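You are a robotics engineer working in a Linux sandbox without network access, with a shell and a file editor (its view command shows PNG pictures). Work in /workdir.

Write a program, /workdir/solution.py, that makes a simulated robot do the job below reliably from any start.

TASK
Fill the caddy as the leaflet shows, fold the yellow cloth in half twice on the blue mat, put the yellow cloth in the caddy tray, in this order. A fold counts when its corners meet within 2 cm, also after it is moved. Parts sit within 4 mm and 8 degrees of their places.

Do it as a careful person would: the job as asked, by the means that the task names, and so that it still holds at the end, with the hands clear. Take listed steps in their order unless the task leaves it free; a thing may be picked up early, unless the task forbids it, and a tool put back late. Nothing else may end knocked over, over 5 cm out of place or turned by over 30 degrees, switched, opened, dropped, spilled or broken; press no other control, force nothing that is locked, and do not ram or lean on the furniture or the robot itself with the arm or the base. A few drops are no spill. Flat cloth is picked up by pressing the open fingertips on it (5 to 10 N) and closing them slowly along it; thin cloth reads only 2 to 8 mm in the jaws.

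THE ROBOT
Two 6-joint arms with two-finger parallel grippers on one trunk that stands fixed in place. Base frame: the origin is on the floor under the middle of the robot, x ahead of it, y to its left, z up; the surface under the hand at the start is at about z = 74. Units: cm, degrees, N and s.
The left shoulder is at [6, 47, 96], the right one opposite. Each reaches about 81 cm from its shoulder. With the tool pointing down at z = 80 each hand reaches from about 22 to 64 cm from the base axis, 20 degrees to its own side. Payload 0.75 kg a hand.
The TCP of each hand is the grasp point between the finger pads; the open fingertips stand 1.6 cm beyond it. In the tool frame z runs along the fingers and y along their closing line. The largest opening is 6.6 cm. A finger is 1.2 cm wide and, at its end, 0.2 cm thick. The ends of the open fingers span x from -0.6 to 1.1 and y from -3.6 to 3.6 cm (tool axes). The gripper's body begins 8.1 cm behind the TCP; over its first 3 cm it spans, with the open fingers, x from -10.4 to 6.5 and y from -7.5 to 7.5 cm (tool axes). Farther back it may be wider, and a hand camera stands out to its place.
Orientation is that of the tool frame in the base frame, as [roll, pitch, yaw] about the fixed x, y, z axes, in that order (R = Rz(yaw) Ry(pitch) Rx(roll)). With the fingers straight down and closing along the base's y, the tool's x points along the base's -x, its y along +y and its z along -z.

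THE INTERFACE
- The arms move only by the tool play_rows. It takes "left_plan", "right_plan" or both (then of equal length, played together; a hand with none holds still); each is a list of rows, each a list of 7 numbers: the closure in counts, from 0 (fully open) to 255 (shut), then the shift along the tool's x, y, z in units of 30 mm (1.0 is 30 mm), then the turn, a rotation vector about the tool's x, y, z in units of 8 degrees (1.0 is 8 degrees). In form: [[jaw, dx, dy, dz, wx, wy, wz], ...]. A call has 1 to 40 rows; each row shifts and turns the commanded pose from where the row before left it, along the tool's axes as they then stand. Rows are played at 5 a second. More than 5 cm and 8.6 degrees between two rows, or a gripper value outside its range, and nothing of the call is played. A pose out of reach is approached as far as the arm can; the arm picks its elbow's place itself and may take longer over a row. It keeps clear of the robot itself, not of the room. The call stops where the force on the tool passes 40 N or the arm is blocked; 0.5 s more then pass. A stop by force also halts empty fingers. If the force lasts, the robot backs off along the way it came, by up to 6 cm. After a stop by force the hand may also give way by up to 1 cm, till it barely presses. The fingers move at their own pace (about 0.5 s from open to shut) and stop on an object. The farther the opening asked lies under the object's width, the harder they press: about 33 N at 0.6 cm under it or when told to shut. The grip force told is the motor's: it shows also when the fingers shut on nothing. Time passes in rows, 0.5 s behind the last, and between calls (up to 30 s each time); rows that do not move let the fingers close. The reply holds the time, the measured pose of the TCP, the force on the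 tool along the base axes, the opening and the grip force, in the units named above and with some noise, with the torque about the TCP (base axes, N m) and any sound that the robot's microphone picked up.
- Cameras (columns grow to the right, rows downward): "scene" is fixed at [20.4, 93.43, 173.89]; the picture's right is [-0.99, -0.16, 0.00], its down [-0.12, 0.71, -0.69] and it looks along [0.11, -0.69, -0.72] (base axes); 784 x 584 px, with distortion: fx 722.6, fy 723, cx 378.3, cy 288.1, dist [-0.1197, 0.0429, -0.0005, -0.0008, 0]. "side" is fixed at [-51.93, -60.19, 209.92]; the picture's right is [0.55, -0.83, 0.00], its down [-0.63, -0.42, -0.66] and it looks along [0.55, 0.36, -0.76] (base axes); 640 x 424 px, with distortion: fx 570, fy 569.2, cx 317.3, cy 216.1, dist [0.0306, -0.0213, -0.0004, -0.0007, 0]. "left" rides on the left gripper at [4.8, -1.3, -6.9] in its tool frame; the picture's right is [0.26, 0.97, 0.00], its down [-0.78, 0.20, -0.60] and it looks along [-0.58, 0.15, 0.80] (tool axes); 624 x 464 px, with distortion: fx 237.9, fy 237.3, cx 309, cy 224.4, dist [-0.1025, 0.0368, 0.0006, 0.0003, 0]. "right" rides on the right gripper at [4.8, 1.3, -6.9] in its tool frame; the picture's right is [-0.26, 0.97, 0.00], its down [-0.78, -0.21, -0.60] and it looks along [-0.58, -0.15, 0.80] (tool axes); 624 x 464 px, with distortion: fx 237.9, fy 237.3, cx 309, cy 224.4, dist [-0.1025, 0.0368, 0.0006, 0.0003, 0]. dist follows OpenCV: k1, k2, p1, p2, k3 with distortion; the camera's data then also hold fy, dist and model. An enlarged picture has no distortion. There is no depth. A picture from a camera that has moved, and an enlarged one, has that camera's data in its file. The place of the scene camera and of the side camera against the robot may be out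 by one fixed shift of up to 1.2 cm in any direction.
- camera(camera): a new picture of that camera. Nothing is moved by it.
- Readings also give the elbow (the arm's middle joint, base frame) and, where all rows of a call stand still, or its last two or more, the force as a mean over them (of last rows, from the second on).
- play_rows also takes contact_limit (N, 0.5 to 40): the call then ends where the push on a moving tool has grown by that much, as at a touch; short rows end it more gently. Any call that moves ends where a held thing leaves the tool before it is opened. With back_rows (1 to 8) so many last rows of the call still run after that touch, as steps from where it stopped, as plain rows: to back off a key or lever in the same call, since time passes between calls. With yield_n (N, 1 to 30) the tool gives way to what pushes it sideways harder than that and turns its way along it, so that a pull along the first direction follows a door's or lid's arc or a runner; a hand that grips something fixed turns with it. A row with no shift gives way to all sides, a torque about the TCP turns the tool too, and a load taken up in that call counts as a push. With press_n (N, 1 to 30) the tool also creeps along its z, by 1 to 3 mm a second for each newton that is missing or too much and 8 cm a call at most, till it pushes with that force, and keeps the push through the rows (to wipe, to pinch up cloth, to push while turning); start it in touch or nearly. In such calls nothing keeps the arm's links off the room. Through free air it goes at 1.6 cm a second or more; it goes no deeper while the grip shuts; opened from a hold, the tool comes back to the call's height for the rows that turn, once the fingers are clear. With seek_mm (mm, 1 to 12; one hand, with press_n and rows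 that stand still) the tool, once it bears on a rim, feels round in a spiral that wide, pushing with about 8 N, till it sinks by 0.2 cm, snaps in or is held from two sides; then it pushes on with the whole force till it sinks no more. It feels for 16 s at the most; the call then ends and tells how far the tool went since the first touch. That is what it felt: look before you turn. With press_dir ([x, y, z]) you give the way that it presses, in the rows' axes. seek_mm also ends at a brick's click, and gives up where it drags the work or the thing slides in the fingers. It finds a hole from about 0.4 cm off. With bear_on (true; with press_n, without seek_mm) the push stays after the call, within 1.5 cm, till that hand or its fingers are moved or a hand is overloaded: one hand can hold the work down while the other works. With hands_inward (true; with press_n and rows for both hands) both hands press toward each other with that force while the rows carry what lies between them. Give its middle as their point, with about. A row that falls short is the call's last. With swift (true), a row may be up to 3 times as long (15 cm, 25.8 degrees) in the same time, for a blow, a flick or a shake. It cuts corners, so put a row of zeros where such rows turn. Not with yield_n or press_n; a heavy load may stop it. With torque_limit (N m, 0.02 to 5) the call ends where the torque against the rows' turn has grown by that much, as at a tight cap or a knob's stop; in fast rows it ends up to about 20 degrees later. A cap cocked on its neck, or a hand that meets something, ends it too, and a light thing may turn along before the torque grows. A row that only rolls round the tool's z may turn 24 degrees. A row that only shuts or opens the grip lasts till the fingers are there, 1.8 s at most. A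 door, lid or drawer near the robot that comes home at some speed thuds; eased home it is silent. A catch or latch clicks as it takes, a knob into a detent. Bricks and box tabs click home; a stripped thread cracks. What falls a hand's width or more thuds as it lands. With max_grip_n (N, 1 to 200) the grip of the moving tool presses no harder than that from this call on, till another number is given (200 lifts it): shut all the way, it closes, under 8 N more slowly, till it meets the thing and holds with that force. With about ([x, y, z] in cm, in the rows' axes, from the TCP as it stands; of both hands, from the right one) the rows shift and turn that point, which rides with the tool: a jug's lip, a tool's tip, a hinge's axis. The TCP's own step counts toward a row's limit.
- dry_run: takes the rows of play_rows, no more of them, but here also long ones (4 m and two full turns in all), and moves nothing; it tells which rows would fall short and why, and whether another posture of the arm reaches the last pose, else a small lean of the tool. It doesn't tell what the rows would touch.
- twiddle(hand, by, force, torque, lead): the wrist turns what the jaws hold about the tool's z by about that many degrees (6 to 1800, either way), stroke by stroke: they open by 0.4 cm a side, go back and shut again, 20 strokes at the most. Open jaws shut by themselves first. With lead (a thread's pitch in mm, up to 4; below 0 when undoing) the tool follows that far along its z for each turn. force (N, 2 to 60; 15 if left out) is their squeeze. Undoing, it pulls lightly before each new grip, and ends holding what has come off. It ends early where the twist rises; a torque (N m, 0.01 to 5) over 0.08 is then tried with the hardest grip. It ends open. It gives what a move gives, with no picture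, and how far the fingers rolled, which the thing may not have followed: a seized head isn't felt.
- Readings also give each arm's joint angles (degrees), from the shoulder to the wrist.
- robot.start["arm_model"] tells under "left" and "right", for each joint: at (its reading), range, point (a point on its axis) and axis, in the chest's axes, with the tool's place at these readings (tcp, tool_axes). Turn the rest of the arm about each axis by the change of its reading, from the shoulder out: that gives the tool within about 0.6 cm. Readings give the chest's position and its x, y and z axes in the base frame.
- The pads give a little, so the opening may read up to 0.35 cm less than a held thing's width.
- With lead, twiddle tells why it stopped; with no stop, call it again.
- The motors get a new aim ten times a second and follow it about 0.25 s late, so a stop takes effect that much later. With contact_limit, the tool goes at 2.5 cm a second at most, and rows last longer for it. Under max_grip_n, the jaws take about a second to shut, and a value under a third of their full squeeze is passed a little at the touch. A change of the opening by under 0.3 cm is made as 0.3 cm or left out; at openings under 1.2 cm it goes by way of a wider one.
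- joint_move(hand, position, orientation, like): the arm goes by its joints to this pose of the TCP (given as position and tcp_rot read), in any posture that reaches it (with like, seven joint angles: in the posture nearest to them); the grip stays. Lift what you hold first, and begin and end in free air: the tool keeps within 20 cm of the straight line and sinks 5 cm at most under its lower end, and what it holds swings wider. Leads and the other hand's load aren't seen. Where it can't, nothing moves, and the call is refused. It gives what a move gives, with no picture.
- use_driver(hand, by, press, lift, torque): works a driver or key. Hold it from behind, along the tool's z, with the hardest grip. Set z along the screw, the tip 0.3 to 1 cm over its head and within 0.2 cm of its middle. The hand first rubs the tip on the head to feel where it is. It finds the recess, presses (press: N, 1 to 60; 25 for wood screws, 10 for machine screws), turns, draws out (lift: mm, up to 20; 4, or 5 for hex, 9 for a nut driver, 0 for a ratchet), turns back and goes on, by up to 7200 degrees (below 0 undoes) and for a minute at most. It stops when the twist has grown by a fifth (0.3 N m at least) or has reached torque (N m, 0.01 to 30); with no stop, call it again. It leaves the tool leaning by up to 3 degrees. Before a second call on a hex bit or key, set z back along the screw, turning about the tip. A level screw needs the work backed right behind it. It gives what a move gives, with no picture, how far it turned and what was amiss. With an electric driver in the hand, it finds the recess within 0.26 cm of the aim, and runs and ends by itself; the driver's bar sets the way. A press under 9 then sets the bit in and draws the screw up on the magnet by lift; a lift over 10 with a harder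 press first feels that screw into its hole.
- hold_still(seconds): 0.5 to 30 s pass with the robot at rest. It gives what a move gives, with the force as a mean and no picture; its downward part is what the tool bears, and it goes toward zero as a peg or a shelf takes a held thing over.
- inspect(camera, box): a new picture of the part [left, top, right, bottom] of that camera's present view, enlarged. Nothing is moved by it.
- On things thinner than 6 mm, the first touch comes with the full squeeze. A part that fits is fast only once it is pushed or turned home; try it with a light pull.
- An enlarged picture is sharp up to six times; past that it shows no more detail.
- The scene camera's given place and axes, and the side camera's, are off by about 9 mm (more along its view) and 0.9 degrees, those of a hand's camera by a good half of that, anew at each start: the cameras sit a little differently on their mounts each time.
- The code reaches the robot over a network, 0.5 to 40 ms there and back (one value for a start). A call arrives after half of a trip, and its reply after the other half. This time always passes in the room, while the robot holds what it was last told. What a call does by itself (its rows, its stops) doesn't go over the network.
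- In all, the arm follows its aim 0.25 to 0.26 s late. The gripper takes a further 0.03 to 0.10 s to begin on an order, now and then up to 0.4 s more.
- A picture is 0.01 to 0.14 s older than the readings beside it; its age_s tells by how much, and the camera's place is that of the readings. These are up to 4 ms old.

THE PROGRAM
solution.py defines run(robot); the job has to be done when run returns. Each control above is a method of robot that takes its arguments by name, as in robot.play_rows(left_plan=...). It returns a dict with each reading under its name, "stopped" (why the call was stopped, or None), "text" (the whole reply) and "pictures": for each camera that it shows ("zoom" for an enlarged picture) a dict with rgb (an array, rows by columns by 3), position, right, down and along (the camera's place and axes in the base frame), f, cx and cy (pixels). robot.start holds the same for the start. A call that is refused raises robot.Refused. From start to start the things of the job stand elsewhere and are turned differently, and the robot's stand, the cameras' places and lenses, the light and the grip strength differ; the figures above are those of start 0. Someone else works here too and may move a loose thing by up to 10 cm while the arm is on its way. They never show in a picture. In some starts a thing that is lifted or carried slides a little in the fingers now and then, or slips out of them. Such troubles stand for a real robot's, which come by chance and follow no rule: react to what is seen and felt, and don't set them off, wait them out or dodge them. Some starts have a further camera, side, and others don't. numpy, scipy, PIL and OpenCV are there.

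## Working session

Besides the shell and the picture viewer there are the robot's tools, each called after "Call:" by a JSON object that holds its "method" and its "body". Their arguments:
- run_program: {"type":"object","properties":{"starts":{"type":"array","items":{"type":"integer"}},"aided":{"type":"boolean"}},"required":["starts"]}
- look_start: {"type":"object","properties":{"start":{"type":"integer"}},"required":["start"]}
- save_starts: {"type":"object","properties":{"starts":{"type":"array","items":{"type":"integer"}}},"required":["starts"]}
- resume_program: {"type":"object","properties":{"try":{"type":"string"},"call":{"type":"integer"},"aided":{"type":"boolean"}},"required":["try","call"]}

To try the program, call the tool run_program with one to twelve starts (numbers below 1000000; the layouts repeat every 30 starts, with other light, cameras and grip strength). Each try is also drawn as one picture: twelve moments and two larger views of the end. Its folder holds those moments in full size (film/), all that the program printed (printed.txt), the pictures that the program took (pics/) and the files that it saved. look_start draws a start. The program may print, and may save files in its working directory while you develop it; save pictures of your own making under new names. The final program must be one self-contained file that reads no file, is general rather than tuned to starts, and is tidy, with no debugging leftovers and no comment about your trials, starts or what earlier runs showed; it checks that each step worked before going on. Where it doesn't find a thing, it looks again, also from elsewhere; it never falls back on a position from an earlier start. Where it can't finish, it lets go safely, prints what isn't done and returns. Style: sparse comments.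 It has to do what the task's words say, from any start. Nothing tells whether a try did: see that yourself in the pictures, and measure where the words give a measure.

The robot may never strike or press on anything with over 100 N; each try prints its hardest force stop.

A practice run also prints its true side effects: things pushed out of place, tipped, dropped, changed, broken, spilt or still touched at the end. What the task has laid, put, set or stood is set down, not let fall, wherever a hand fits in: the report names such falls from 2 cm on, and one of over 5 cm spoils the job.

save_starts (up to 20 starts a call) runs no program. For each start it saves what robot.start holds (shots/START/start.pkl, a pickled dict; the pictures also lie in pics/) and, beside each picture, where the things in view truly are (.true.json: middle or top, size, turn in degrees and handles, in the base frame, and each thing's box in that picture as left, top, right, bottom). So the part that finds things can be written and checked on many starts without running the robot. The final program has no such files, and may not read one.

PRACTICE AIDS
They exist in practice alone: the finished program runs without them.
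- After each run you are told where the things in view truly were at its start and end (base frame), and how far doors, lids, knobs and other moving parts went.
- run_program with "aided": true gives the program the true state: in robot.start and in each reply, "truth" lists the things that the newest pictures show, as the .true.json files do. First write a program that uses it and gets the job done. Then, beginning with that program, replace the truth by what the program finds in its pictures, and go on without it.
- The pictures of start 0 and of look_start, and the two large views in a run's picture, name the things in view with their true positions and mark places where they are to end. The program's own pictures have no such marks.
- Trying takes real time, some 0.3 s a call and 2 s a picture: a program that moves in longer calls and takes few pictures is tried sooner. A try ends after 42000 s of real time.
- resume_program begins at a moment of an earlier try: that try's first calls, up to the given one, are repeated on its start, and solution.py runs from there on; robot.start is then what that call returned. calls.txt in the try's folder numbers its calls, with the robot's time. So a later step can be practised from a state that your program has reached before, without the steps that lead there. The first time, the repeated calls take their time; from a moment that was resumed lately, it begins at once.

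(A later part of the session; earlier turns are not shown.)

```bash
cd /workdir && cat src/p7_fold.py
```

```text
# ---------------------------------------------------------------- folding

def bending(hang):
    """Distances and elevations from an edge that bend a cloth over it this far below the grip."""
    free = np.hypot(hang + 3, 9), 90 + bearing(np.array([hang + 3, 9]))
    return [free, *[(hang, elevation) for elevation in (90, 65, 40, 20, 40, 65, 90)], free]


class Folding:
    """The bench is where both hands can spread the cloth: x runs away from its near right corner, y to the left."""

    def __init__(self, table):
        self.table, self.left, self.right = table, table.left, table.right
        left, right = self.left, self.right
        self.bench = self.choose_place(
            (CLOTH, CLOTH), [(right, (0, 0), 67), (right, (15, -12), 63), (right, (21, 0), 77),
                             (left, (25, 16), 70), (left, (9, 15), 58)], [(-11, 0), (-10, CLOTH)])
        self.yaw = self.bench[2]
        self.ahead, self.across = heading(self.yaw), heading(self.yaw + 90)
        self.tried, self.fresh = [], True

    def choose_place(self, size, reaches, overhangs):
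        """Where a cloth of this size had best have its near right corner.

        Reaches are points that an arm must get to, each with its greatest distance from the shoulder.
        Overhangs are points that must stay in front of the robot's stand.
        """
        mat, options = self.table.mat, []
        spots = grid(mat[:2] - np.divide(size, 2), 22, 1.0).reshape(-1, 1, 2)
        for yaw in range(-30, 22, 3):
            def at(points):
                return spots + placed(np.array([0, 0, yaw]), points)

            rim = at([(x, y) for x in np.linspace(0, size[0], 5) for y in (0, size[1])])
            off_mat = outside(mat, MAT_SIZE, rim)
            beyond = np.hstack([norm(at([point]) - arm.shoulder[:2]) - most for arm, point, most in reaches])
            lacking = np.hstack([beyond, 24 - norm(rim - self.left.shoulder[:2]), STAND_FRONT - at(overhangs)[..., 0],
                                 2 - outside(self.table.caddy, CADDY_SIZE, rim),
                                 -MAT_SIZE[1] / 2 - local(mat, rim)[..., 1]])
            cost = (20 * np.maximum(lacking, 0).sum(-1) + 0.6 * np.maximum(off_mat + 2, 0).sum(-1)
                    + 0.12 * (np.maximum(beyond + 8, 0) ** 2).sum(-1))
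            options.append((cost.min(), *spots[cost.argmin(), 0], yaw))
        return np.array(min(options)[1:])

    def at(self, x, y, z=0):
        return placed(self.bench, [x, y, MAT_TOP + z])

    def clear(self, arm, tool, room=2):
        """The pose, raised until the hand is clear of what stands on the table."""
        options = (shifted(tool, z=z) for z in range(16))
        return next((t for t in options if self.table.room(arm, t, hand_points(2.5)) > room), tool)

    def stand_by(self):
        arm, rest = self.right, pose((32, -28), 97, 40)
        if norm(arm.pose[:3] - rest[:3]) > 4:
            arm.move(raised(arm.pose, CLEAR - 4), raised(shifted(arm.pose, -6 * arm.outward(arm.pose)), CLEAR))
            arm.swing(rest)

    def peer(self, arm, point, distance, turn=0):
        """Look at the point from as nearly straight above as the arm can."""
        ahead = arm.outward(point)
        point = point[:2] - 0.1 * distance * heading(bearing(ahead) + turn)
        stances = [facing(at_height(point, TABLE), distance, bearing(ahead) + turn, tilt * ahead)
                   for tilt in range(-10, 61, 5)]
        stance = next((s for s in stances if arm.reaches(s, 58)), within_reach(arm, stances[4]))
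        arm.opening = arm.OPEN
        sweep({arm: [raised(arm.pose, min(stance[2], CLEAR)), self.clear(arm, stance)]}, 4)
        return look(arm)

    def close_up(self, point, way, tilt=35):
        """An enlarged picture of the point, looking this way at a slant."""
        arm, point = self.left, at_height(point, MAT_TOP + 0.5)
        arm.opening = arm.OPEN
        stance = self.clear(arm, within_reach(arm, facing(point, 24, way, tilt * heading(way))))
        sweep({arm: [raised(arm.pose, stance[2]), stance]}, 4)
        return magnify(look(arm), point, 6)

    def find_cloth(self, near, distance=44):
        self.stand_by()
        views, patch = [], None
        for turn, elsewhere in ((0, (14, 14)), (50, (14, -10)), (-50, (14, 38)), (0, None)):
            views.append(self.peer(self.left, near, distance, turn))
            try:
                patch = Patch(views, near)
            except Trouble:
                near = elsewhere and self.at(*elsewhere)
                continue
            if patch.bare.mean() > 0.97:
                break
            near = (patch.middle + patch.rim[~patch.bare].mean(0)) / 2
        if patch is None:
            raise Trouble("the cloth was not found")
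        return patch

    def pinches(self, arm, point, ridges, count=1):
        """The best poses with both fingertips on the point, closing about square to a ridge, with their cost."""
        options = [((turn / 10) ** 2 + (tilt / 40) ** 2 + (heading(ridge) @ arm.outward(point) < -0.3), ridge + turn, tilt)
                   for ridge in ridges for turn in range(-40, 41, 8) for tilt in range(-44, 49, 4)]
        found = []
        for cost, yaw, tilt in sorted(options):
            tool = tilted(at_height(point, MAT_TOP), yaw, tilt)
            if (len(found) < count and arm.stretch(tool) < 60 and arm.reaches(tool, 57.5 + abs(tilt) / 18)
                    and min(self.table.room(arm, shifted(tool, z=z), hand_points(arm.OPEN)) for z in (0, 6)) > 1):
                found.append((cost, tool))
        if not found:
            raise Trouble(f"the {arm.name} hand does not reach the cloth")
        return found

    def pinch_pair(self, aims):
        """For each arm's point and ridge, a pose that leaves room for the other hand."""
        right, left = self.right, self.left
        first, second = (self.pinches(arm, *aims[arm], 60) for arm in (right, left))
        trees = [KDTree(hand_cloud(right, tool)) for _, tool in first]
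        clouds = [np.concatenate([hand_cloud(left, shifted(tool, z=z)) for z in (0, 4, 8)]) for _, tool in second]
        for _, i, j in sorted((a[0] + b[0], i, j) for i, a in enumerate(first) for j, b in enumerate(second)):
            if trees[i].query(clouds[j], distance_upper_bound=2.5)[0].min() > 2.5:
                return {right: first[i][1], left: second[j][1]}
        raise Trouble("there is no room for both hands")

    def reaching(self, arm, point, spin, tilt):
        """The pose with the fingertips on the point and about this tilt, or None."""
        tools = (tilted(at_height(point, MAT_TOP), spin, t) for t in sorted(range(5, 49, 2), key=lambda t: abs(t - tilt)))
        return next((t for t in tools if arm.reaches(t, 59.5) and self.table.room(arm, t, hand_points(4.5)) > 0.3), None)

    def approach(self, tools):
        """Bring the hands over these poses, the left one first."""
        left, right = self.left, self.right
        if left in tools:
            sweep({left: [raised(left.pose, TABLE + 8), shifted(tools[left], z=7)]}, 4, wait=0)
        else:
            park(left)
        if right in tools:
            right.swing(shifted(tools[right], -8 * right.outward(tools[right]), 13))
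            sweep({right: [shifted(tools[right], z=7)]}, wait=0)

    def carry(self, span, *stops, step=4.5, leans=(15, 15), over=None):
        """Move both hands, this far apart, through stops (x, z) over the bench or another place."""
        left, right = self.left, self.right
        over = np.r_[self.at(0, min((CLOTH - span) / 2, 3))[:2], self.yaw] if over is None else over
        across = heading(over[2] + 90)
        rights = [self.clear(right, dangling(right, placed(over, [x, 0, MAT_TOP + z]), over[2] + 90, leans[0] * across))
                  for x, z in stops]
        lefts = [dangling(left, backed(shifted(tool, span * across), -TIP)[:3], over[2] - 90, -leans[1] * across)
                 for tool in rights]
        sweep({right: rights, left: lefts}, step)

    def over_stand(self, span, *stops, **options):
        """Carry through stops (distance, elevation) from the front edge of the robot's own stand."""
        stops = [(0, STAND_TOP - MAT_TOP) + distance * heading(180 - elevation) for distance, elevation in stops]
        self.carry(span, *stops, over=np.array([STAND_FRONT, -span / 2, 0]), **options)

    def straighten(self, span, hang, **options):
        """A hanging edge keeps the curl of lying and would tuck under. Bending it over an edge takes that out."""
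        self.over_stand(span, *bending(hang), **options)

    def put_down(self):
        """Lay whatever the hands hold on the mat and draw them back."""
        holders = [arm for arm in (self.right, self.left) if arm.opening == 0]
        if self.right not in holders:
            self.stand_by()
        elif self.left not in holders:
            park(self.left)
        span = min(norm(fingertips(self.left) - fingertips(self.right)) - 1, 24) if len(holders) == 2 else 12
        if holders:
            high = max(fingertips(arm)[2] for arm in holders) - MAT_TOP
            stops = (18, max(high, 16)), (28, max(high - 8, 16)), (24, min(high, 25)), (12, 11), (1, 3)
            try:
                sweep({arm: [self.clear(arm, dangling(arm, self.at(x, 3 + span * (arm is self.left), z),
                                                      self.yaw - 60 * arm.side)) for x, z in stops]
                       for arm in holders}, 4.5)
            finally:
                release(*holders)
            self.stand_by()

    def take_rim(self, patch):
        """The left hand pinches the cloth where it sticks out farthest."""
        left, rim = self.left, patch.rim[::3]
        cost = (sum(norm(rim - spot) < 4 for spot in self.tried[-2:]) + ~patch.bare[::3] - norm(rim - patch.middle) / 50
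                + 3 * (outside(self.table.caddy, CADDY_SIZE, rim) < 6) + 3 * (norm(rim - left.shoulder[:2]) > 66)
                + 3 * (rim[:, 0] < STAND_FRONT + 10) + 2 * (outside(self.table.mat, MAT_SIZE, rim) > 3))
        spot = rim[cost.argmin()]
        self.tried.append(spot)
        inward = patch.inward(spot)
        tool = self.pinches(left, spot + 3.5 * inward, bearing(inward) + np.arange(0, 360, 90))[0][1]
        sweep({left: [shifted(tool, z=12)]}, 4, wait=0)
        pinch({left: tool}, (3.5, 4.5, 6))

    def find_tip(self, holder, taker, near, way, back, heights):
        views = []
        for turn, z in zip((18, -18, 0), heights):
            around = way - turn * taker.side
            aim = around + 8 * taker.side
            tool = pose(near[:2] - back * heading(around), z + 0.17 * back, aim, 80 * heading(aim))
            taker.swing(self.clear(taker, tool))
            views.append(look(taker))
        return lowest_corner(views, fingertips(holder))

    def take_tip(self, holder, taker):
        """One hand lets the cloth hang and the other takes its lowest corner. Gives the length between them."""
        def aloft(arm, y):
            point = np.array([38.0, y * arm.side, 126.0])
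            return dangling(arm, point, bearing(arm.outward(point)))

        if taker.opening == 0:
            sweep({holder: [aloft(holder, 7)], taker: [aloft(taker, 7)]}, 4, wait=0)
            taker.jaws(taker.OPEN)
            sweep({taker: [aloft(taker, 24)]}, 4, wait=0)
        else:
            sweep({holder: [dangling(holder, fingertips(holder) + [0, 0, 28], holder.pose[5]), aloft(holder, 7)]},
                  4, wait=0)
        top = backed(aloft(holder, 7), -TIP)[:3]
        way = bearing(taker.outward(top)) - 42 * taker.side
        taker.opening = taker.OPEN
        tip = self.find_tip(holder, taker, top, way, 21, (95, 92, 89))
        mark('length', None, length=norm(tip - top))  # dev
        turn = wrap(way + 180 - bearing(tip - top))
        turn -= np.clip(turn, -40, 40)
        goal = top + [0, 0, 95 - tip[2]]
        if goal[2] < 110:
            raise Trouble("the cloth hangs in a bundle")
        sweep({holder: [dangling(holder, goal, holder.pose[5] + turn)]}, wait=2)
        grasp = self.find_tip(holder, taker, goal + rot([0, 0, turn]) @ (tip - top), way, 13, (94.5, 93, 91))
        mark('tip', None, tip=grasp)  # dev
        if not 88 < grasp[2] < goal[2] - 13 or not taker.reaches(level(grasp, way), 60):
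            raise Trouble("the hanging corner is out of reach")
        sweep({taker: [level(grasp, way, 7), level(grasp, way, -0.5)]}, 2)
        taker.settle(level(grasp, way, -0.5), 0.4, 2, height=0.3)
        taker.jaws(0, rows=4)
        mark('caught', taker, gap=10 * taker.gap)  # dev
        return norm(fingertips(holder) - grasp)

    def take_diagonal(self):
        """Pass the cloth from hand to hand until they hold opposite corners."""
        holder, taker = self.left, self.right
        for count in range(5):
            length = self.take_tip(holder, taker)
            if count and length > 1.12 * CLOTH:
                return length
            holder, taker = taker, holder
        raise Trouble("the cloth does not hang open")

    def lay_triangle(self, span):
        """Draw the two free corners open over an edge, and lay them down one on the other."""
        self.over_stand(span - 6, (30, 120))
        self.over_stand(span, (19, 115), (17, 60), (28, 12))
        mark('combed')  # dev
        self.over_stand(span, (33, 60), (31, 100))
        self.carry(span, (27, 26), (20, 20), (4, 5), (1, 3), over=np.r_[self.at(0, 2)[:2], self.yaw])
        release(self.left)

    def open_triangle(self):
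        """The left hand takes only the upper of the two corners and turns it up like a page."""
        left, anchor = self.left, fingertips(self.right)
        patch = Patch([self.peer(left, self.at(15, 19), 36)], self.at(14, 14))
        apex = patch.rim[patch.rim @ self.ahead > (patch.rim @ self.ahead).max() - 4]
        spot = apex.mean(0) - P['apex'] * self.ahead
        mark('trail', left, spot=spot, wide=np.ptp(apex @ self.across), far=norm(spot - anchor[:2]))  # dev
        if np.ptp(apex @ self.across) > 16 or norm(spot - anchor[:2]) < CLOTH - 11:
            raise Trouble("no corner trails behind")
        tool = self.pinches(left, spot, [self.yaw + P['ridge']])[0][1]
        sweep({left: [shifted(tool, z=12)]}, 4, wait=0)
        pinch({left: tool}, (2.8, 3.1, 3.4, 3.8, 4.2))
        edge = fingertips(left) - anchor
        sweep({left: [dangling(left, anchor + rot(at_height(-angle * self.across, 0)) @ edge, tool[5])
                      for angle in (30, 60, 90)]})
        mark('paged', left)  # dev

    def spread(self):
        """Hang the cloth from both hands and draw it away over the mat, so that its free corners lie near."""
        span = min(norm(fingertips(self.left) - fingertips(self.right)), CLOTH - 5)
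        sweep({arm: [dangling(arm, at_height(fingertips(arm), 91), arm.pose[5])] for arm in (self.left, self.right)},
              4, wait=0)
        self.carry(span - 1, (8, 31))
        self.straighten(span, 19.3)
< truncated lines 277-298 >
...ht(spot - (2.6 + shift) * across, MAT_TOP + 3.7), way, tilt))
                   for shift in range(12) for tilt in range(40, 61, 5))
        shift, grip = next(((s, t) for s, t in options if right.reaches(t, 59)), (None, None))
        tools = {left: self.reaching(left, spot, way - 180, 6)}
        if grip is None or tools[left] is None:
            raise Trouble("the hands do not reach the cloth")
        self.approach(tools)
        pinch(tools, [4.5])
        offer = tilted(at_height(spot - shift * across, MAT_TOP + 5), way - 180, 35)
        sweep({left: [shifted(tools[left], z=5), offer]}, 1.5)
        grip[:3] += left.pose[:3] - offer[:3]
        right.opening = 5
        right.swing(shifted(grip, -9 * across, 10))
        sweep({right: [shifted(grip, -3 * across, 4), grip]}, 1.5)
        right.settle(grip, 0.25, 3, height=0.3)
        right.jaws(0, rows=4)
        mark('passed', right, gap=[10 * right.gap, 10 * left.gap], shift=shift, tilt=norm(grip[3:5]))  # dev
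        check_hold(right)
        left.jaws(2.5)
        sweep({left: [backed(left.pose, 8)], right: [self.clear(right, shifted(grip, z=-2), 0.8)]}, 2)
        near = placed(place, [6, CLOTH - 5 - shift])
        patch = Patch([self.peer(left, near, 28)], near)
        corner = patch.corner(heading(way + 45))
        mark('edge', None, corner=corner.point, yaw=bearing(corner.inward) + 45)  # dev
        way = (bearing(corner.inward) + 135 + bearing(corner.point - fingertips(right)[:2]) - 25) / 2
        return np.r_[corner.point - CLOTH * heading(way), way - 90]

    def first_fold(self, place):
        """Lift the cloth by both ends of its middle line, so that its halves hang together, and lay them down.

        The right hand keeps its hold. Gives the place of the strip.
        """
        arms = right, left = self.right, self.left
        tools = {right: self.reaching(right, placed(place, [CREASE, 2.7]), place[2] + 90, 45)}
        if tools[right] is None:
            tools, place = {}, self.pass_crease(place)
        tools[left] = self.reaching(left, placed(place, [CREASE, CLOTH - 3]), place[2] - 90, 25)
        if tools[left] is None:
            raise Trouble("the left hand does not reach the cloth")
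        self.approach(tools)
        pinch(tools, [4.5])
        sweep({arm: [shifted(arm.pose, z=MAT_TOP + 15 - fingertips(arm)[2])] for arm in arms}, 2)
        span, leans = CLOTH - 5.9, [norm(arm.pose[3:5]) for arm in arms]
        mark('hung1', None, span=norm(fingertips(left) - fingertips(right)), leans=leans)  # dev
        self.straighten(span, 7.5, leans=leans)
        strip = self.choose_place((CLOTH / 2, CLOTH), [(right, (12.5, 3), 76), (left, (-12.5, -12.5), 57)], [(-12, -9)])
        self.carry(span, (-10.5, 16), (-7.5, 13), (-1.5, 10), (5.5, 4.5), (9.5, 2), (12.5, 1.5),
                   step=3, leans=leans, over=np.r_[placed(strip, [0, 3]), strip[2]])
        check_hold(left, right)
        release(left, way=3 * heading(strip[2]))
        near = placed(strip, [5, 11])
        patch = Patch([self.peer(left, near, 34)], near)
        corners = [patch.corner(heading(strip[2] + turn)) for turn in (-135, 135, 45)]
        tip, far_tip, end = (corner.point for corner in corners)
        strip = np.r_[tip, bearing(far_tip - tip) - 90]
        sizes = local(strip, fingertips(right))[0] + 2, local(strip, end)[0], norm(far_tip - tip) / 2
        mark('strip', None, sizes=sizes, blunt=[c.blunt for c in corners], tip=tip, far=far_tip)  # dev
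        if np.abs(np.subtract(sizes, CLOTH / 2)).max() > P['even']:
            raise Trouble("the first fold is not even")
        return strip

    def take_corners(self, strip):
        """The left hand humps up the strip's two right corners, slips a finger under them and holds them flat."""
        left, right, yaw = self.left, self.right, strip[2]

        def beneath(depth, z=0):
            tool = flat_hold(at_height(strip[:2] + depth * heading(yaw + 45), MAT_TOP + 0.25 + z), yaw + 90, 0)
            return np.r_[(pose_frame(tool) @ [0, 2, 0, 1])[:3], tool[3:]]

        if not left.reaches(beneath(-1), 60.3) or self.table.room(left, beneath(-1), hand_points(4)) < -0.5:
            raise Trouble("the left hand does not reach the strip's corners")
        aside = rolled(at_height(fingertips(right), MAT_TOP + 2.5), yaw + 90, 25, 45)
        sweep({right: [self.clear(right, reachable(right, aside), 0.8)]})
        tools = {left: tilted(at_height(strip[:2] + 5.5 * heading(yaw + 45), MAT_TOP + 0.2), yaw + 45, -30)}
        for _ in range(2):
            self.approach(tools)
            touch(tools, left.OPEN, 6)
            press({left: rocking(left, slope(left)) + stroke(left, (0, 0), 2.2, 5)}, 6)
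            left.move(shifted(left.pose, z=0.6), wait=1)
            left.opening = 4
            sweep({left: [shifted(left.pose, z=5), beneath(-1, 6), beneath(-1, 1)]})
            left.settle(beneath(-1), 0.25, 3, height=0.15)
            mark('before', left)  # dev
            sweep({left: [beneath(1.9)]}, 0.8)
            mark('under', left)  # dev
            left.jaws(0, rows=5)
            mark('shut', left, gap=10 * left.gap)  # dev
            if left.gap > 0.15:
                return
            left.jaws(4)
            sweep({left: [beneath(-1)]})
        raise Trouble("the left hand does not hold both corners")

    def holding_end(self, corner, way, pitch):
        """Both hands' poses at the strip's end, with its corners here."""
        left, right = self.left, self.right
        panel = rot([0, 0, way]) @ rot([0, pitch, 0])
        roll = np.interp(pitch, (0, 90), (25, 80))
        axes = rot([0, 0, way]) @ rot([0, min(pitch, 110), 0]) @ rot([roll, 0, 0]) @ rot([0, 135, 0])
        grips = corner + panel @ [3.6, -13.2, 0], corner + panel @ [1.8, -1.8, 0]
        tool = self.clear(right, reachable(right, backed(frame_pose(frame(grips[0], axes)), TIP)), 0.8)
        short = at_height(backed(tool, -TIP)[:3] - grips[0], 0)
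        return tool, reachable(left, flat_hold(grips[1] + short, way, pitch))

    def carry_end(self, stops, step):
        rights, lefts = zip(*[self.holding_end(*stop) for stop in stops])
        sweep({self.right: rights, self.left: lefts}, step)
        check_hold(self.left, self.right)

    def second_fold(self, strip):
        """Lift the strip by its end, lay its other half down pointing ahead, and turn the end over onto it."""
        left, right = self.left, self.right
        self.take_corners(strip)
        place = self.choose_place((CLOTH / 2, CLOTH / 2), [(right, (12, 1.5), 71), (left, (25, 25), 62)], [(-10, 0), (-10, 15)])
        start, top, yaw = fingertips(right)[:2], placed(place, [7, -1.5]), place[2]
        stops = []
        for share, z, turned, pitch in ((0.2, 9, 0, 25), (0.5, 18, 0.15, 55), (0.8, 27, 0.45, 80), (1, 33, 0.8, 90)):
            way = (1 - turned) * (strip[2] + 90) + turned * yaw
            grip = start + share * (top - start) - 5 * np.sin(np.pi * share) * right.outward(top)
            stops.append((at_height(grip + 13.2 * heading(way + 90), MAT_TOP + z), way, pitch))
        self.carry_end(stops + [(placed(place, [16, 12, MAT_TOP + 32]), yaw, 90)], 3)
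        mark('hung2', None)  # dev
        self.carry_end([(placed(place, [x, y, MAT_TOP + z]), yaw, pitch) for x, y, z, pitch in
                        ((12, 12, 28, 90), (6, 12, 24, 90), (1, 13, 18.5, 90), (-1, 14, 16, 90), (4, 14.7, 15, 115))], 3.5)
        target = placed(place, [CLOTH / 2, CLOTH / 2])
        corner = Patch([look(left)], target).corner(heading(yaw + 45), target, 8)
        mark('laid', None, corner=corner.point, off=local(np.r_[target, yaw], corner.point), blunt=corner.blunt, turn=wrap(bearing(corner.inward) + 135 - yaw))  # dev
        if corner.blunt > P['blunt']:
            raise Trouble("the strip's free end does not lie flat")
        target = np.r_[corner.point, yaw + 0.7 * np.clip(wrap(bearing(corner.inward) + 135 - yaw), -20, 20)]
        self.carry_end([(placed(target, [x, -0.5, MAT_TOP + z]), target[2], pitch) for x, z, pitch in
                        ((-5.5, 12, 130), (-2, 8, 150), (-0.8, 4.2, 170), (-0.9, 1.5, 180))], 2)
        mark('down', left)  # dev
        left.opening = right.opening = 1.5
        sweep({arm: [arm.pose] * 2 for arm in (left, right)})
        sweep({right: [reachable(right, shifted(right.pose, 1.5 * heading(yaw - 45), 1.5)),
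                       shifted(right.pose, -3 * right.outward(right.pose), 9)],
               left: [reachable(left, shifted(left.pose, out * heading(yaw + 45), z)) for out, z in ((3, 1), (3, 9))]}, 1.5)
        self.stand_by()
        return self.check_square(left, placed(target, [-7, -7]), target[2], MAT_TOP)

    def check_square(self, arm, near, yaw, ground):
        """The middle and yaw of the cloth, if it lies as a square of half its width."""
        outline = Patch([self.peer(arm, near, 26)], near, ground + 0.5).outline(yaw)
        mark('square', None, sides=outline.sides, lack=norm(outline.tips - outline.corners), yaw=outline.yaw)  # dev
        if np.abs(outline.sides - CLOTH / 2).max() > P['square']:
            raise Trouble("the second fold is not even")
        return np.r_[outline.corners.mean(0), outline.yaw]

    def turn_square(self, square):
        """Press on the folded cloth and slide it round until its thick crease faces the right hand."""
        left = self.left
        end = self.choose_lay()
        turn = end[2] + 90 - square[2]
        spin = bearing(left.outward(square)) - turn / 2
        tools = [within_reach(left, tilted(at_height(square + share * (end - square), MAT_TOP + 0.3), spin + share * turn, 0))
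                 for share in np.linspace(0, 1, 16)]
        self.approach({left: tools[0]})
        touch({left: tools[0]}, left.OPEN, 3)
        follow({left: tools[1:]}, press_n=P['slide'], press_dir=[0, 0, 1])
        sweep({left: [shifted(left.pose, z=4)]})
        return self.check_square(left, end, end[2], MAT_TOP)

    def crease_grasp(self, crease, yaw):
        """Roll and tilt with which the right hand can slip a finger under the crease, or None."""
        hand = hand_points(3.4)
        for roll, tilt in ((42, 12), (42, 22), (36, 12), (36, 22), (42, 32), (36, 32), (30, 32), (30, 40)):
            tools = [scooping(crease + x * heading(yaw + 90), 0, yaw, roll, tilt) for x in (-1.5, 1.6)]
            if all(self.right.reaches(t, 59.5) for t in tools) and self.table.room(self.right, tools[0], hand) > 0.5:
                return roll, tilt
        return None

    def choose_lay(self):
        """A middle and yaw for the folded cloth at which the right hand gets under its crease."""
        spots = grid(self.table.mat, 20, 1.0).reshape(-1, 2)
        cost = (np.maximum(outside(self.table.mat, MAT_SIZE, spots) + 10, 0) ** 2
                + np.maximum(norm(spots - self.left.shoulder[:2]) - 54, 0) ** 2
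                + 0.3 * np.maximum(norm(spots - self.right.shoulder[:2]) - 72, 0) ** 2
                + 0.3 * np.maximum(16 - outside(self.table.caddy, CADDY_SIZE, spots), 0) ** 2)
        for spot, yaw in product(spots[cost.argsort()[:200]], (-20, -35, -5)):
            if all(self.crease_grasp(spot - x * heading(yaw + 90), yaw) for x in (6.4, 8.4)):
                return np.r_[spot, yaw]
        raise Trouble("no place on the mat suits both hands")

    def store(self, square):
        """Take the folded cloth by its thick crease and draw it low over the wall into the tray."""
        right, caddy, yaw = self.right, self.table.caddy, square[2]
        across = heading(yaw + 90)
        crease = square[:2] - CLOTH / 4 * across
        lean = self.crease_grasp(crease, yaw)
        if lean is None:
            raise Trouble("the right hand does not reach the folded cloth")
        park(self.left)
        right.opening = 3.4

        def low(y, z):
            return scooping(crease + y * across, z, yaw, *lean)

        right.swing(low(-3, 12))
        sweep({right: [low(-1.5, 1.2)]})
        right.settle(low(-1.5, 0.15), 0.3, 3, height=0.12)
        sweep({right: [low(P['deep'], 0)]}, 1)
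        mark('scoop', right, tool=low(P['deep'], 0))  # dev
        rows = []
        for right.opening in np.linspace(3.4, 0, 5)[1:]:
            rows.append(right.row((0, -0.07, 0, 0, 0, 0)))
        right.play(rows + [right.row()] * 2)
        sweep({right: [shifted(right.pose, z=2)]}, 1)
        mark('taken', right)  # dev
        check_hold(right)

        def over(u, z):
            return rolled(placed(caddy, [u, -3.3, TABLE + z]), caddy[2] + 90, *lean)

        sweep({right: [over(-15, 4.5), over(-8, 4), over(0, 2.7), over(5.5, 1.8)]}, 1.5)
        mark('in', right)  # dev
        check_hold(right)
        right.jaws(1.6)
        right.move(shifted(right.pose, 3 * heading(caddy[2]), 3), shifted(right.pose, 4 * heading(caddy[2]), 12), step=1.5)
        self.check_square(right, placed(caddy, [0, -3]), caddy[2] + 90, FLOOR)
        mark('stored', None)  # dev
        self.stand_by()

    def take_back(self):
        """Lift the cloth out of the tray and lay it on the mat."""
        right, tray = self.right, placed(self.table.caddy, [0, -3])
        park(self.left)
        patch = Patch([self.peer(right, tray, 26)], tray, FLOOR + 0.7)
        spot = placed(self.table.caddy, np.clip(local(self.table.caddy, patch.middle) - 4, (-6, -8), (6, 0)))
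        tool = shifted(self.pinches(right, spot, [bearing(right.outward(spot))])[0][1], z=0.7)
        sweep({right: [shifted(tool, z=10)]}, 4, wait=0)
        pinch({right: tool}, (3.4, 4.5, 6))
        sweep({right: [dangling(right, at_height(placed(self.table.caddy, [u, -7]), TABLE + z), tool[5])
                       for u, z in ((-7, 12), (-14, 22))]})

    def lay_flat(self):
        """Open the cloth until its near half lies quite flat. Gives the place of its near right corner."""
        patch = self.find_cloth(self.at(13, 14)[:2])
        if patch.area < 0.7 * CLOTH ** 2 or not self.fresh:
            self.take_rim(patch)
            self.lay_triangle(self.take_diagonal() - 1)
            self.open_triangle()
            self.spread()
            patch = self.find_cloth(self.at(11, 14)[:2])
        for count in range(5):
            outline = patch.outline(self.yaw)
            place, amiss = patch.near_half(outline)
            mark('spread' if count == 0 else 'turned', None, amiss=amiss, place=place, sides=outline.sides, lack=norm(outline.tips - outline.corners), area=patch.area / 8.7)  # dev
            if count and amiss < P['flat']:
                return place
            if patch.area < 0.55 * CLOTH ** 2 or norm(outline.tips[0] - outline.tips[3]) < 18:
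                break
            self.fresh = False
            self.turn_over(outline)
            self.fresh = True
            patch = self.find_cloth(self.at(11, 14)[:2])
        raise Trouble("the cloth does not lie flat")

    def fold_and_store(self):
        strip = self.first_fold(self.lay_flat())
        self.store(self.turn_square(self.second_fold(strip)))
```

```bash
cd /workdir && sed -n 268,302p src/p7_fold.py; echo ------; cat dev/fake.py; echo ------; cat dev/cy.py; echo -----; cat dev/y1.py; echo -----; cat dev/rs.py; echo ----; cat dev/mk.sh; echo ----; cat dev/rc.py | head -30
```

```text
        mark('paged', left)  # dev

    def spread(self):
        """Hang the cloth from both hands and draw it away over the mat, so that its free corners lie near."""
        span = min(norm(fingertips(self.left) - fingertips(self.right)), CLOTH - 5)
        sweep({arm: [dangling(arm, at_height(fingertips(arm), 91), arm.pose[5])] for arm in (self.left, self.right)},
              4, wait=0)
        self.carry(span - 1, (8, 31))
        self.straighten(span, 19.3)
        self.carry(span, (-4, 31))
        mark('hung')  # dev
        self.carry(span, (-3, 28), (4, 24.5), (12, 17), (21, 7), (P['end'], 2))
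        release(self.left, self.right, way=3 * self.ahead)

    def turn_over(self, outline):
        """Scoop up the near corners and spread the cloth anew, so that the far ones hang out."""
        tips = {self.right: outline.tips[0], self.left: outline.tips[3]}
        tools = self.pinch_pair({arm: (tip + P['scoop'] * heading(outline.yaw - 45 * arm.side),
                                       [outline.yaw - (90 + P['angle']) * arm.side]) for arm, tip in tips.items()})
        self.approach(tools)
        pinch({self.right: tools[self.right]}, (5, 6.6))
        tip = Patch([look(self.left)], tips[self.left]).farthest(heading(outline.yaw + 135), tips[self.left], 5)
        pinch({self.left: shifted(tools[self.left], tip - tips[self.left])}, (5, 6.6))
        self.spread()

    def pass_crease(self, place):
        """The left hand pinches the middle line's right end and passes it on. Gives the cloth's new place."""
        left, right = self.left, self.right
        way, across = place[2] + 90, heading(place[2] + 90)
        spot = placed(place, [CREASE, 5.5])
        options = ((shift, tilted(at_height(spot - (2.6 + shift) * across, MAT_TOP + 3.7), way, tilt))
                   for shift in range(12) for tilt in range(40, 61, 5))
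        shift, grip = next(((s, t) for s, t in options if right.reaches(t, 59)), (None, None))
        tools = {left: self.reaching(left, spot, way - 180, 6)}
        if grip is None or tools[left] is None:
------
# kinematic dry run of the folding on all layouts
exec(open('/workdir/dev/rc.py').read().split("if __name__")[0])
S=dict(poly=None,tag='',log={},F=None,place=[])
def put(a,t): a.joints=a.joints_for(t); a.reading=a.chain(a.joints)
def worst(k,v):
    d=S['log'].setdefault(S['tag'],{}); d[k]=min(d.get(k,99),v)
def follow(paths,wait=0,**o):
    F=S['F']
    for i in range(len(next(iter(paths.values())))):
        for a,p in paths.items():
            t=p[i]; j=a.joints_for(t); n=a.name[0].upper()
            worst(n+'far',60.7-a.stretch(t)); worst(n+'near',a.stretch(t)-20); worst(n+'lim',min(173-abs(j[3]),173-abs(j[5]),124-j[4])); worst(n+'jump',60-np.abs(j-a.joints).max())
            worst(n+'room',F.table.room(a,t,hand_points(a.opening))+.3); put(a,t)
        if norm(F.left.pose[:3]-F.right.pose[:3])<35 and (i%2==0): worst('hands',KDTree(hand_cloud(F.left,F.left.pose)).query(hand_cloud(F.right,F.right.pose)[120:])[0].min()-1)
def play(a,rows,**o): a.gap=.25 if a.opening==0 else a.opening; return {'stopped':None}
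Arm.play=play
def press(plans,force):
    for a in plans: play(a,[])
class FV:
    def project(s,p): return (p[...,:2]+[0,60])*5
    def mask(s,n):
        m=cv2.fillPoly(np.zeros((700,500),np.uint8),[np.int32(s.project(S['poly']))],1)>0
        return m if n=='yellow' else ~m
def look(a): return FV()
def mark(tag,arm=None,**k):
    if tag not in('pressed','pinched'): S['tag']=tag
def rect(p,x,y): S['poly']=placed(p,[(0,0),(x,0),(x,y),(0,y)])
cp=Folding.choose_place
def choose_place(s,size,*a):
    p=cp(s,size,*a); rect(p+S['err'],*size); S['place'].append('%d,%d,%d/%.0f'%(*p,outside(s.table.mat,MAT_SIZE,placed(p,[(0,0),(size[0],0),size,(0,size[1])])).max())); return p
Folding.choose_place=choose_place
cl=Folding.choose_lay
def choose_lay(s):
    p=cl(s); rect(np.r_[placed(p,[-7.4,-7.4]),p[2]],14.75,14.75); S['place'].append('%d,%d,%d'%tuple(p)); return p
Folding.choose_lay=choose_lay
P.update(even=9,blunt=99,square=99,slide=3,angle=45,end=26)
if __name__=='__main__':
  for n in map(int,sys.argv[1:]) if len(sys.argv)>1 else range(30):
    S.update(log={},place=[],tag='flip',err=np.zeros(3)); F,L,R=layout(n); S['F']=F; why=''
    try:
        p=F.find_cloth(F.at(11,14)[:2]); S['log']={}; F.turn_over(p.outline(F.yaw)); p=F.find_cloth(F.at(11,14)[:2]); S['tag']='f1'
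        F.store(F.turn_square(F.second_fold(F.first_fold(p.near_half(p.outline(F.yaw))[0]))))
    except Trouble as e: why='!%s %s'%(S['tag'],e)
    print(n,*S['place'],*['%s:%s%.0f'%(t,k,v) for t,d in S['log'].items() for k,v in d.items() if v<0],why,flush=True)
------
import traceback
SHOTS = {'hung', 'hung2', 'over', 'combed', 'combed1', 'fail'}
LIMIT = 4200
CHOICES = dict(apex=[2], ridge=[-135], force2=[8, 15], scoop=[1.0], open1=[4.5], open2=[6.6], along=[.5], hang2=[6.5, 4.5], lack=[.5], flat=[.9], run=[19], skim=[10.3], roll=[22, 40], low=[1.8], speed=[3], push=[3], deep=[1.4],
    over=[.3, .7], inside=[5.5])
CHOICES['pass'] = [0, 0, 0, 1]
def cycles(F):
    rng = np.random.default_rng(); LOG['state']['bench'] = F.bench; t0 = time.time(); quick = 0
    while time.time() - t0 < LIMIT and quick < 4:
        CYCLE[0] += 1; t1 = NOW[0]
        P.update({k: v[rng.integers(len(v))] for k, v in CHOICES.items()})
        try:
            F.fold_and_store(); F.take_back()
        except Trouble as e: mark('fail', None, why=str(e))
        except Exception: mark('fail', None, why=traceback.format_exc()[-400:])
        try: F.put_down()
        except Exception as e: mark('fail', None, why='putdown ' + repr(e))
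        for a in (F.left, F.right): a.untangle()
        quick = quick + 1 if NOW[0] - t1 < 40 else 0; dump()
def go(F, L, R): cycles(F)
-----
import traceback
def run(robot):
    robot = Spy(robot); L, R = Arm(robot, 'left'), Arm(robot, 'right'); ROBOT[:] = robot, L, R
    rng = np.random.default_rng(); out = []
    try:
        s = survey_table(robot, L, R); table = Table(s)
        LOG['state'] = dict(L=L.error, R=R.error, mat=s.mat, caddy=s.caddy, bal=(L.balance, R.balance))
        try: Filling(table).fill()
        except Exception as e:
            print(traceback.format_exc()[-300:])
            for a in (L, R): a.jaws(6.6); a.move(raised(a.pose, 95))
        LOG['state']['caddy_end'] = table.caddy; note_('FILLED')
        cycles(Folding(table))
    except Exception: print(traceback.format_exc()[-600:])
    finally: dump(); print('t', NOW[0], round(time.time() - T0))
-----
import traceback
def setup(robot):
    robot, L, R, mat, caddy = restore(robot); ROBOT[:] = robot, L, R
    T = Table.__new__(Table); T.left, T.right, T.mat, T.caddy, T.places = L, R, mat, caddy, {}
    T.places = {i: T.well(i) for i in ITEMS}
    for a in (L, R): a.opening = 0.0 if a.gap < 1 else float(a.gap)
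    return Folding(T), L, R
def run(robot):
    try: go(*setup(robot))
    except Trouble as e: print(e)
    except Exception: print(traceback.format_exc()[-500:])
    finally: dump(); print('t', NOW[0], round(time.time() - T0))
----
#!/bin/sh
# dev/mk.sh experiment.py : solution.py = sources (without the final run) + hook + experiment
cd /workdir; cat $(ls src/p*.py | grep -v p9_) dev/hook.py "$@" > solution.py; python3 -m py_compile solution.py
----
exec(open('/workdir/dev/off.py').read())
exec(open('/workdir/dev/cy.py').read()); P={k:v[0] for k,v in CHOICES.items()}
def mark(*a,**k): pass
def layout(s):
    T=TR.load(s); rb=Rb(); rb.start=TR.start(s); L,R=Arm(rb,'left'),Arm(rb,'right')
    t=Table.__new__(Table); t.left,t.right=L,R; t.mat=np.r_[T['blue mat']['top'][:2],T['blue mat']['yaw']]; t.caddy=np.r_[T['caddy']['centre'][:2],T['caddy']['yaw']]
    t.places={}; t.places={i:t.well(i) for i in ITEMS}
    return Folding(t),L,R
def tilt(f):
    try: return '%2.0f'%norm(list(f().values())[0][3:5])
    except Trouble: return 'XX'
if __name__=='__main__':
  for s in range(30):
    F,L,R=layout(s); at=lambda x,y:F.at(x,y)[:2]; o=''
    for d in ((0,0),(3,0),(-3,0),(0,3)):
        o+=' '+tilt(lambda:F.both_reaching(*[([p+d[0]*F.ahead+d[1]*F.across,p],bearing(a.outward(p))-a.side*np.arange(0,61,10)) for a,p in ((R,at(2.7,2.7)),(L,at(26.8,26.8)))]))
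    o+=' f1 '+tilt(lambda:F.both_reaching(([at(14.75,3)],[F.yaw+90]),([at(14.75,26.5)],[F.yaw-90])))
    o+=' p '+tilt(lambda:{0:F.reaching(L,[at(14.75,5.5)],[F.yaw-90],20)})+str(next(((sh,t) for sh in range(12) for t in range(40,61,5) if R.reaches(tilted(F.at(14.75,2.8-sh,4),F.yaw+90,t),59)),None))
    t=rolled(F.at(7.5,14.75),F.yaw); o+=' f2 %.0f'%L.stretch(t)
    try: o+=' lay %s'%np.round(local(F.bench,F.choose_lay(F.yaw)))
    except Trouble: o+=' lay XX'
    print(s,F.bench.round(),'off %.1f'%outside(F.table.mat,MAT_SIZE,np.array([at(x,y) for x in (0,CLOTH) for y in (0,CLOTH)])).max(),o)
```

```bash
cd /workdir && cat src/p4b_table.py; cat dev/cc.py; cat dev/ms.py; cat dev/ed.py
```

```text
# ---------------------------------------------------------------- room for the hands

def block(*spans):
    ticks = [np.linspace(low, high, int((high - low) / 1.7) + 2) for low, high in spans]
    return np.stack(np.meshgrid(*ticks), -1).reshape(-1, 3)


HAND_BODY = np.concatenate([block((-1.9, 2.4), (-7.5, 7.5), (-9.8, -7)), block((3, 6.7), (-2.4, 2.4), (-9.3, -7)),
                            block((-3.6, 2.5), (-3, 3), (-22, -10)), block((-10.6, -4), (-2.4, 2.4), (-14, -9.7))])


def hand_points(opening):
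    fingers = [(x * min(0.6 + 0.42 * d, 2.8), side * (opening / 2 + y * np.clip(0.55 * d - 0.2, 0.2, 2.5)), 1.6 - d)
               for d in np.arange(0, 8.5, 0.9) for x in (-1, 0, 1) for y in (0, 1) for side in (-1, 1)]
    return np.concatenate([fingers, HAND_BODY])


def backed(tool, distance):
    return np.r_[tool[:3] - distance * pose_frame(tool)[:3, 2], tool[3:]]


def local(place, points):
    return placed(np.array([0, 0, -place[2]]), np.asarray(points)[..., :2] - place[:2])


def outside(place, size, points):
    """How far the points lie outside a rectangle; negative inside it."""
    return (np.abs(local(place, points)) - size / 2).max(-1)


class Table:
    """Where things stand, and how much room they leave a hand."""

    def __init__(self, survey):
        self.left, self.right = survey.arms
        self.mat, self.caddy, self.places = survey.mat, survey.caddy, {}
        for item in ITEMS:
            spots = self.ground(self.caddy, 42)
            sure, place = find_standing(survey.views, item, spots[spots[:, 2] == TABLE])
            if sure > 0.35:
                self.places[item] = place

    def well(self, item):
        return Place(placed(self.caddy, [item.well, WELL_ROW, FLOOR]), UP)

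    def move_caddy(self, caddy):
        seated = [item for item, place in self.places.items() if norm(place.foot - self.well(item).foot) < 0.1]
        self.caddy = caddy
        self.places.update({item: self.well(item) for item in seated})

    def ground(self, near, span):
        """Spots on the table and in the tray."""
        spots = grid(near, span, 0.4).reshape(-1, 2)
        within = outside(self.caddy, CADDY_SIZE, spots) < 0
        free = ~within | (local(self.caddy, spots)[:, 1] < WELL_ROW - 3)
        return at_height(spots, np.where(within, FLOOR, TABLE))[free & (spots[:, 0] > STAND_FRONT) | ~free.any()]

    def room(self, arm, tool, hand, item=None):
        """Least distance from these points of the hand, and from the forearm, to all but the item."""
        matrix = pose_frame(tool)
        wrist = backed(tool, arm.HAND)[:3]
        forearm = wrist - at_height(np.outer(range(0, 25, 3), arm.outward(wrist)), 4)
        points = np.concatenate([hand @ matrix[:3, :3].T + matrix[:3, 3], forearm])
        xy, z = points[:, :2], points[:, 2]
        back, off = local(self.caddy, xy)[:, 1], outside(self.caddy, CADDY_SIZE, xy)
        top = np.where(norm(points - tool[:3]) > 6, z - TABLE, np.inf)
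        stand = np.maximum(xy[:, 0] - STAND_FRONT - 1, z - STAND_TOP)
        leaflet = np.maximum(19 + 0.5 * (z - TABLE) - back, z - 101)
        walls = np.maximum(np.abs(off + 0.25) - 0.25, z - WALL_TOP)
        wells = np.max([off, WELL_ROW - 3 - back, z - RIM], 0) + 0.7
        items = []
        for other, (foot, axis) in self.places.items():
            aside, along = norm(np.cross(points - foot, axis)), (points - foot) @ axis
            items += [np.max([aside - width / 2, along - height, -along], 0) for width, height
                      in ((other.width, other.shoulder), (other.cap_width, other.height)) if other is not item]
        return np.min([top, stand, leaflet, walls, wells, *items])
exec(open('/workdir/dev/off.py').read())
# one line per cycle
def spread(c): return norm(c[:,None]-c).max()
for run in sorted(glob.glob('/workdir/runs/'+sys.argv[1]+('' if '_' in sys.argv[1] else '*'))):
    cy=None
    for m in pickle.load(open(run+'/log.pkl','rb'))['marks']:
        t,c=m['tag'],m['c']; s=''
        if t in('found','spread','turned'): s='%s%.0f'%(t[0].upper(),100*m['open'])
        if t=='smoothed': s='m%.0f/%.1f'%(100*m['open'],max(m['lack']))
        if t=='passed': s='pass%.1f'%m['gap'][0]
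        if t=='strip': d=np.sort(norm(c[:,None]-c),1)[:,1]; s='STRIP %.1f %.1f'%(d[c[:,1].argmin()],d[c[:,1].argmax()])
        if t in('square','stored'): s='%s %.1f'%(t.upper(),spread(c))
        if t=='fail': s='<%s>'%m['why'][-28:].strip()
        if s:
            if cy!=m['cycle']: cy=m['cycle']; print('\n%s.%d'%(run.split('start')[-1],cy),end='')
            print('',s,end='')
import sys,re
exec(open('/workdir/dev/off.py').read())
np.set_printoptions(precision=1)
def tips(m,a): return (m[a]['tool']@[0,0,1.6,1])[:3]
def fmt(v): return re.sub(r'\s+',' ',str(np.round(v,1).tolist() if not isinstance(v,(str,type(None))) else v)).replace(', ',',')
STD=('tag','cycle','call','t','view','P','arm','c','open','top','fresh','left','right')
if __name__=='__main__':
  for run in sorted(glob.glob('/workdir/runs/'+sys.argv[1]+('' if '_' in sys.argv[1] else '*'))):
    for m in pickle.load(open(run+'/log.pkl','rb'))['marks']:
        if re.fullmatch(sys.argv[2],m['tag']) and (len(sys.argv)<4 or str(m['cycle']) in sys.argv[3].split(',') or '%s.%d'%(run.split('start')[-1],m['cycle']) in sys.argv[3].split(',')):
            print('%s.%d'%(run.split('start')[-1],m['cycle']),m['tag'],'v%d'%m['view'],*[k+'='+fmt(v) for k,v in m.items() if k not in STD],'c',fmt(m['c']),'L',fmt(tips(m,'left')),'R',fmt(tips(m,'right')))
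def ed(f,*pairs):
    f='/workdir/'+f; s=open(f).read()
    for a,b in zip(pairs[::2],pairs[1::2]):
        if isinstance(a,tuple):
            i=s.index(a[0]); j=s.index(a[1],i) if a[1] else len(s); s=s[:i]+b+s[j:]
        else:
            assert s.count(a)==1,(s.count(a),a); s=s.replace(a,b)
    open(f,'w').write(s)
```

```bash
cd /workdir && cat dev/hook.py; time python3 dev/fake.py
```

```text
import pickle, time
np.set_printoptions(precision=2, suppress=True, linewidth=200)
LOG = dict(views=[], ev=[]); T0 = time.time(); TRUTH = {}; LAST = {}; NCALL = [0]; NOW = [0]
def note_(*a):
    with open('log.txt', 'a') as f: print('[%d %.0f %.0f]' % (NCALL[0], NOW[0], time.time() - T0), *a, file=f)
def dump(): pickle.dump(LOG, open('log.pkl', 'wb'))
class Spy:
    def __init__(s, robot):
        s.r = robot; s.start = robot.start; s.Refused = robot.Refused; s.take(robot.start)
        LOG['start'] = {k: v for k, v in robot.start.items() if k != 'pictures'}
    def take(s, r):
        LAST.update({a: b for a, b in r.items() if a.startswith(('left_', 'right_'))})
        NOW[0] = r.get('time', NOW[0]) or 0
        for t in r.get('truth') or []: TRUTH[t['name']] = dict(t, at=NCALL[0])
    def __getattr__(s, k):
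        def f(**kw):
            r = getattr(s.r, k)(**kw); NCALL[0] += 1; s.take(r)
            if r.get('stopped'): note_('STOP', k, r['stopped'])
            for name, pic in (r.get('pictures') or {}).items():
                LOG['views'].append(dict(call=NCALL[0], cam=kw.get('camera'), pic={a: b for a, b in pic.items() if a != 'rgb'},
                    reply=dict(LAST, truth=r.get('truth'))))
            return r
        return f
def shot(robot, tag, cam='scene'):
    robot.camera(camera=cam); t = TRUTH['yellow cloth']; LOG['views'][-1]['tag'] = tag
    note_('SHOT', tag, t['at'] == NCALL[0], t['own_corners'], t['lies_open'], t['top_z'], {k: v for k, v in t.items() if k not in ('name', 'centre', 'corners', 'top_z', 'own_corners', 'lies_open', 'box', 'at')})
ROBOT = []; LOG['marks'] = []; CYCLE = [0]; P = {}
def mark(tag, arm=None, **kw):
    if arm is not None: look(arm)
    t = TRUTH.get('yellow cloth') or {}
    if arm is not None and t and t['at'] != NCALL[0] or tag in SHOTS: ROBOT[0].camera(camera='scene'); t = TRUTH.get('yellow cloth') or {}
    LOG['views'][-1]['tag'] = '%d %s' % (CYCLE[0], tag)
    LOG['marks'].append(dict(kw, tag=tag, cycle=CYCLE[0], call=NCALL[0], t=NOW[0], view=len(LOG['views']) - 1, P=dict(P), arm=arm and arm.name,
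        c=np.array(t.get('own_corners', np.zeros((4, 3)))), open=t.get('lies_open'), top=t.get('top_z'), fresh=t.get('at') == NCALL[0],
        **{a.name: dict(tool=a.tool, gap=float(a.gap), force=a.force) for a in ROBOT[1:]}))
    note_('MARK', tag, *['%.2f' % a.gap for a in ROBOT[1:]], kw)
SHOTS = set()
def where(item):
    t = TRUTH.get(item.name) or {}
    return np.r_[t.get('centre', [0, 0, 0]), t.get('tilt', 0)]
0 31,5,-12/-2 32,6,-21/-2 34,2,3/-2 41,13,-20 hung:Lfar-1 strip:hands-0 
1 34,0,6/-1 34,6,-27/-2 36,-3,15/-2 41,14,-20 strip:hands-0 
2 28,5,0/-1 32,7,-18/-2 28,4,-6/-2 33,19,-20 strip:hands-0 
3 32,3,-3/-2 32,6,-21/-2 32,1,3/-2 40,15,-20 hung:Lfar-0 strip:hands-0 
4 27,17,-3/3 30,16,0/1 26,23,-30/1 shut:Lroom-0 !hung2 the right hand cannot hold the cloth there
5 33,0,3/-1 34,6,-30/-2 36,-3,12/-2 43,14,-20 strip:hands-0 
6 29,13,0/4 29,12,0/-1 26,14,-21/0 32,20,-5 shut:Lroom-0 
7 30,0,6/-1 32,7,-21/-2 29,2,-3/-2 36,11,-20 
8 28,16,-3/3 !flip the right hand does not reach the cloth
9 29,7,-6/-2 31,9,-15/-3 27,7,-9/-2 39,16,-20 
10 29,14,-3/1 30,17,-9/-1 28,16,-9/1 37,23,-20 shut:Lroom-0 
11 36,8,-9/0 37,13,-30/-0 36,8,-3/-0 46,16,-20 hung:Lfar-2 strip:hands-0 
12 34,5,3/-0 34,12,-30/-2 35,2,9/-1 41,15,-20 strip:hands-0 
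13 30,-3,6/0 32,4,-18/-2 28,-2,0/-2 43,13,-20 
14 29,4,3/3 31,8,-12/-2 27,4,0/-2 30,20,-5 
15 29,3,3/-2 31,8,-15/-3 28,2,3/-2 34,18,-20 strip:hands-0 
16 33,2,-6/-2 33,6,-21/-3 34,2,3/-2 43,14,-20 hung:Lfar-2 strip:hands-0 
17 28,7,0/-1 31,9,-12/-2 28,6,-3/-2 36,17,-20 
18 29,6,3/-1 31,10,-12/-2 27,7,-3/-2 36,18,-20 
19 34,2,3/-0 34,9,-30/-2 36,0,9/-2 43,12,-20 strip:hands-0 
20 30,-9,3/-2 32,-1,-30/1 29,3,-3/-2 40,7,-20 strip:Lfar-1 
21 28,13,-3/0 30,13,-3/-1 27,15,-18/-0 34,22,-20 shut:Lroom-0 
22 30,7,-12/-2 31,8,-15/-3 30,6,-9/-2 40,16,-20 hung:Lfar-1 taken:Rlim-2 
23 29,-3,3/2 32,4,-21/1 28,-3,0/-3 37,10,-20 strip:hands-0 
24 29,5,3/-0 31,9,-12/-2 27,7,-3/-2 32,17,-5 strip:hands-0 
25 31,8,-9/-2 31,9,-15/-2 31,8,-6/-2 41,16,-20 hung:Lfar-2 
26 32,6,-12/-2 32,8,-21/-2 32,5,-3/-0 42,15,-20 
27 28,9,0/2 31,10,-6/-2 28,7,0/-1 32,17,-5 
28 37,12,-12/1 39,17,-30/0 37,11,-9/1 46,19,-20 taken:Rfar-1 
29 29,6,3/6 30,9,-6/-2 27,6,0/-2 31,15,-5 
real	1m2.196s
user	1m2.366s
sys	0m0.444s
```

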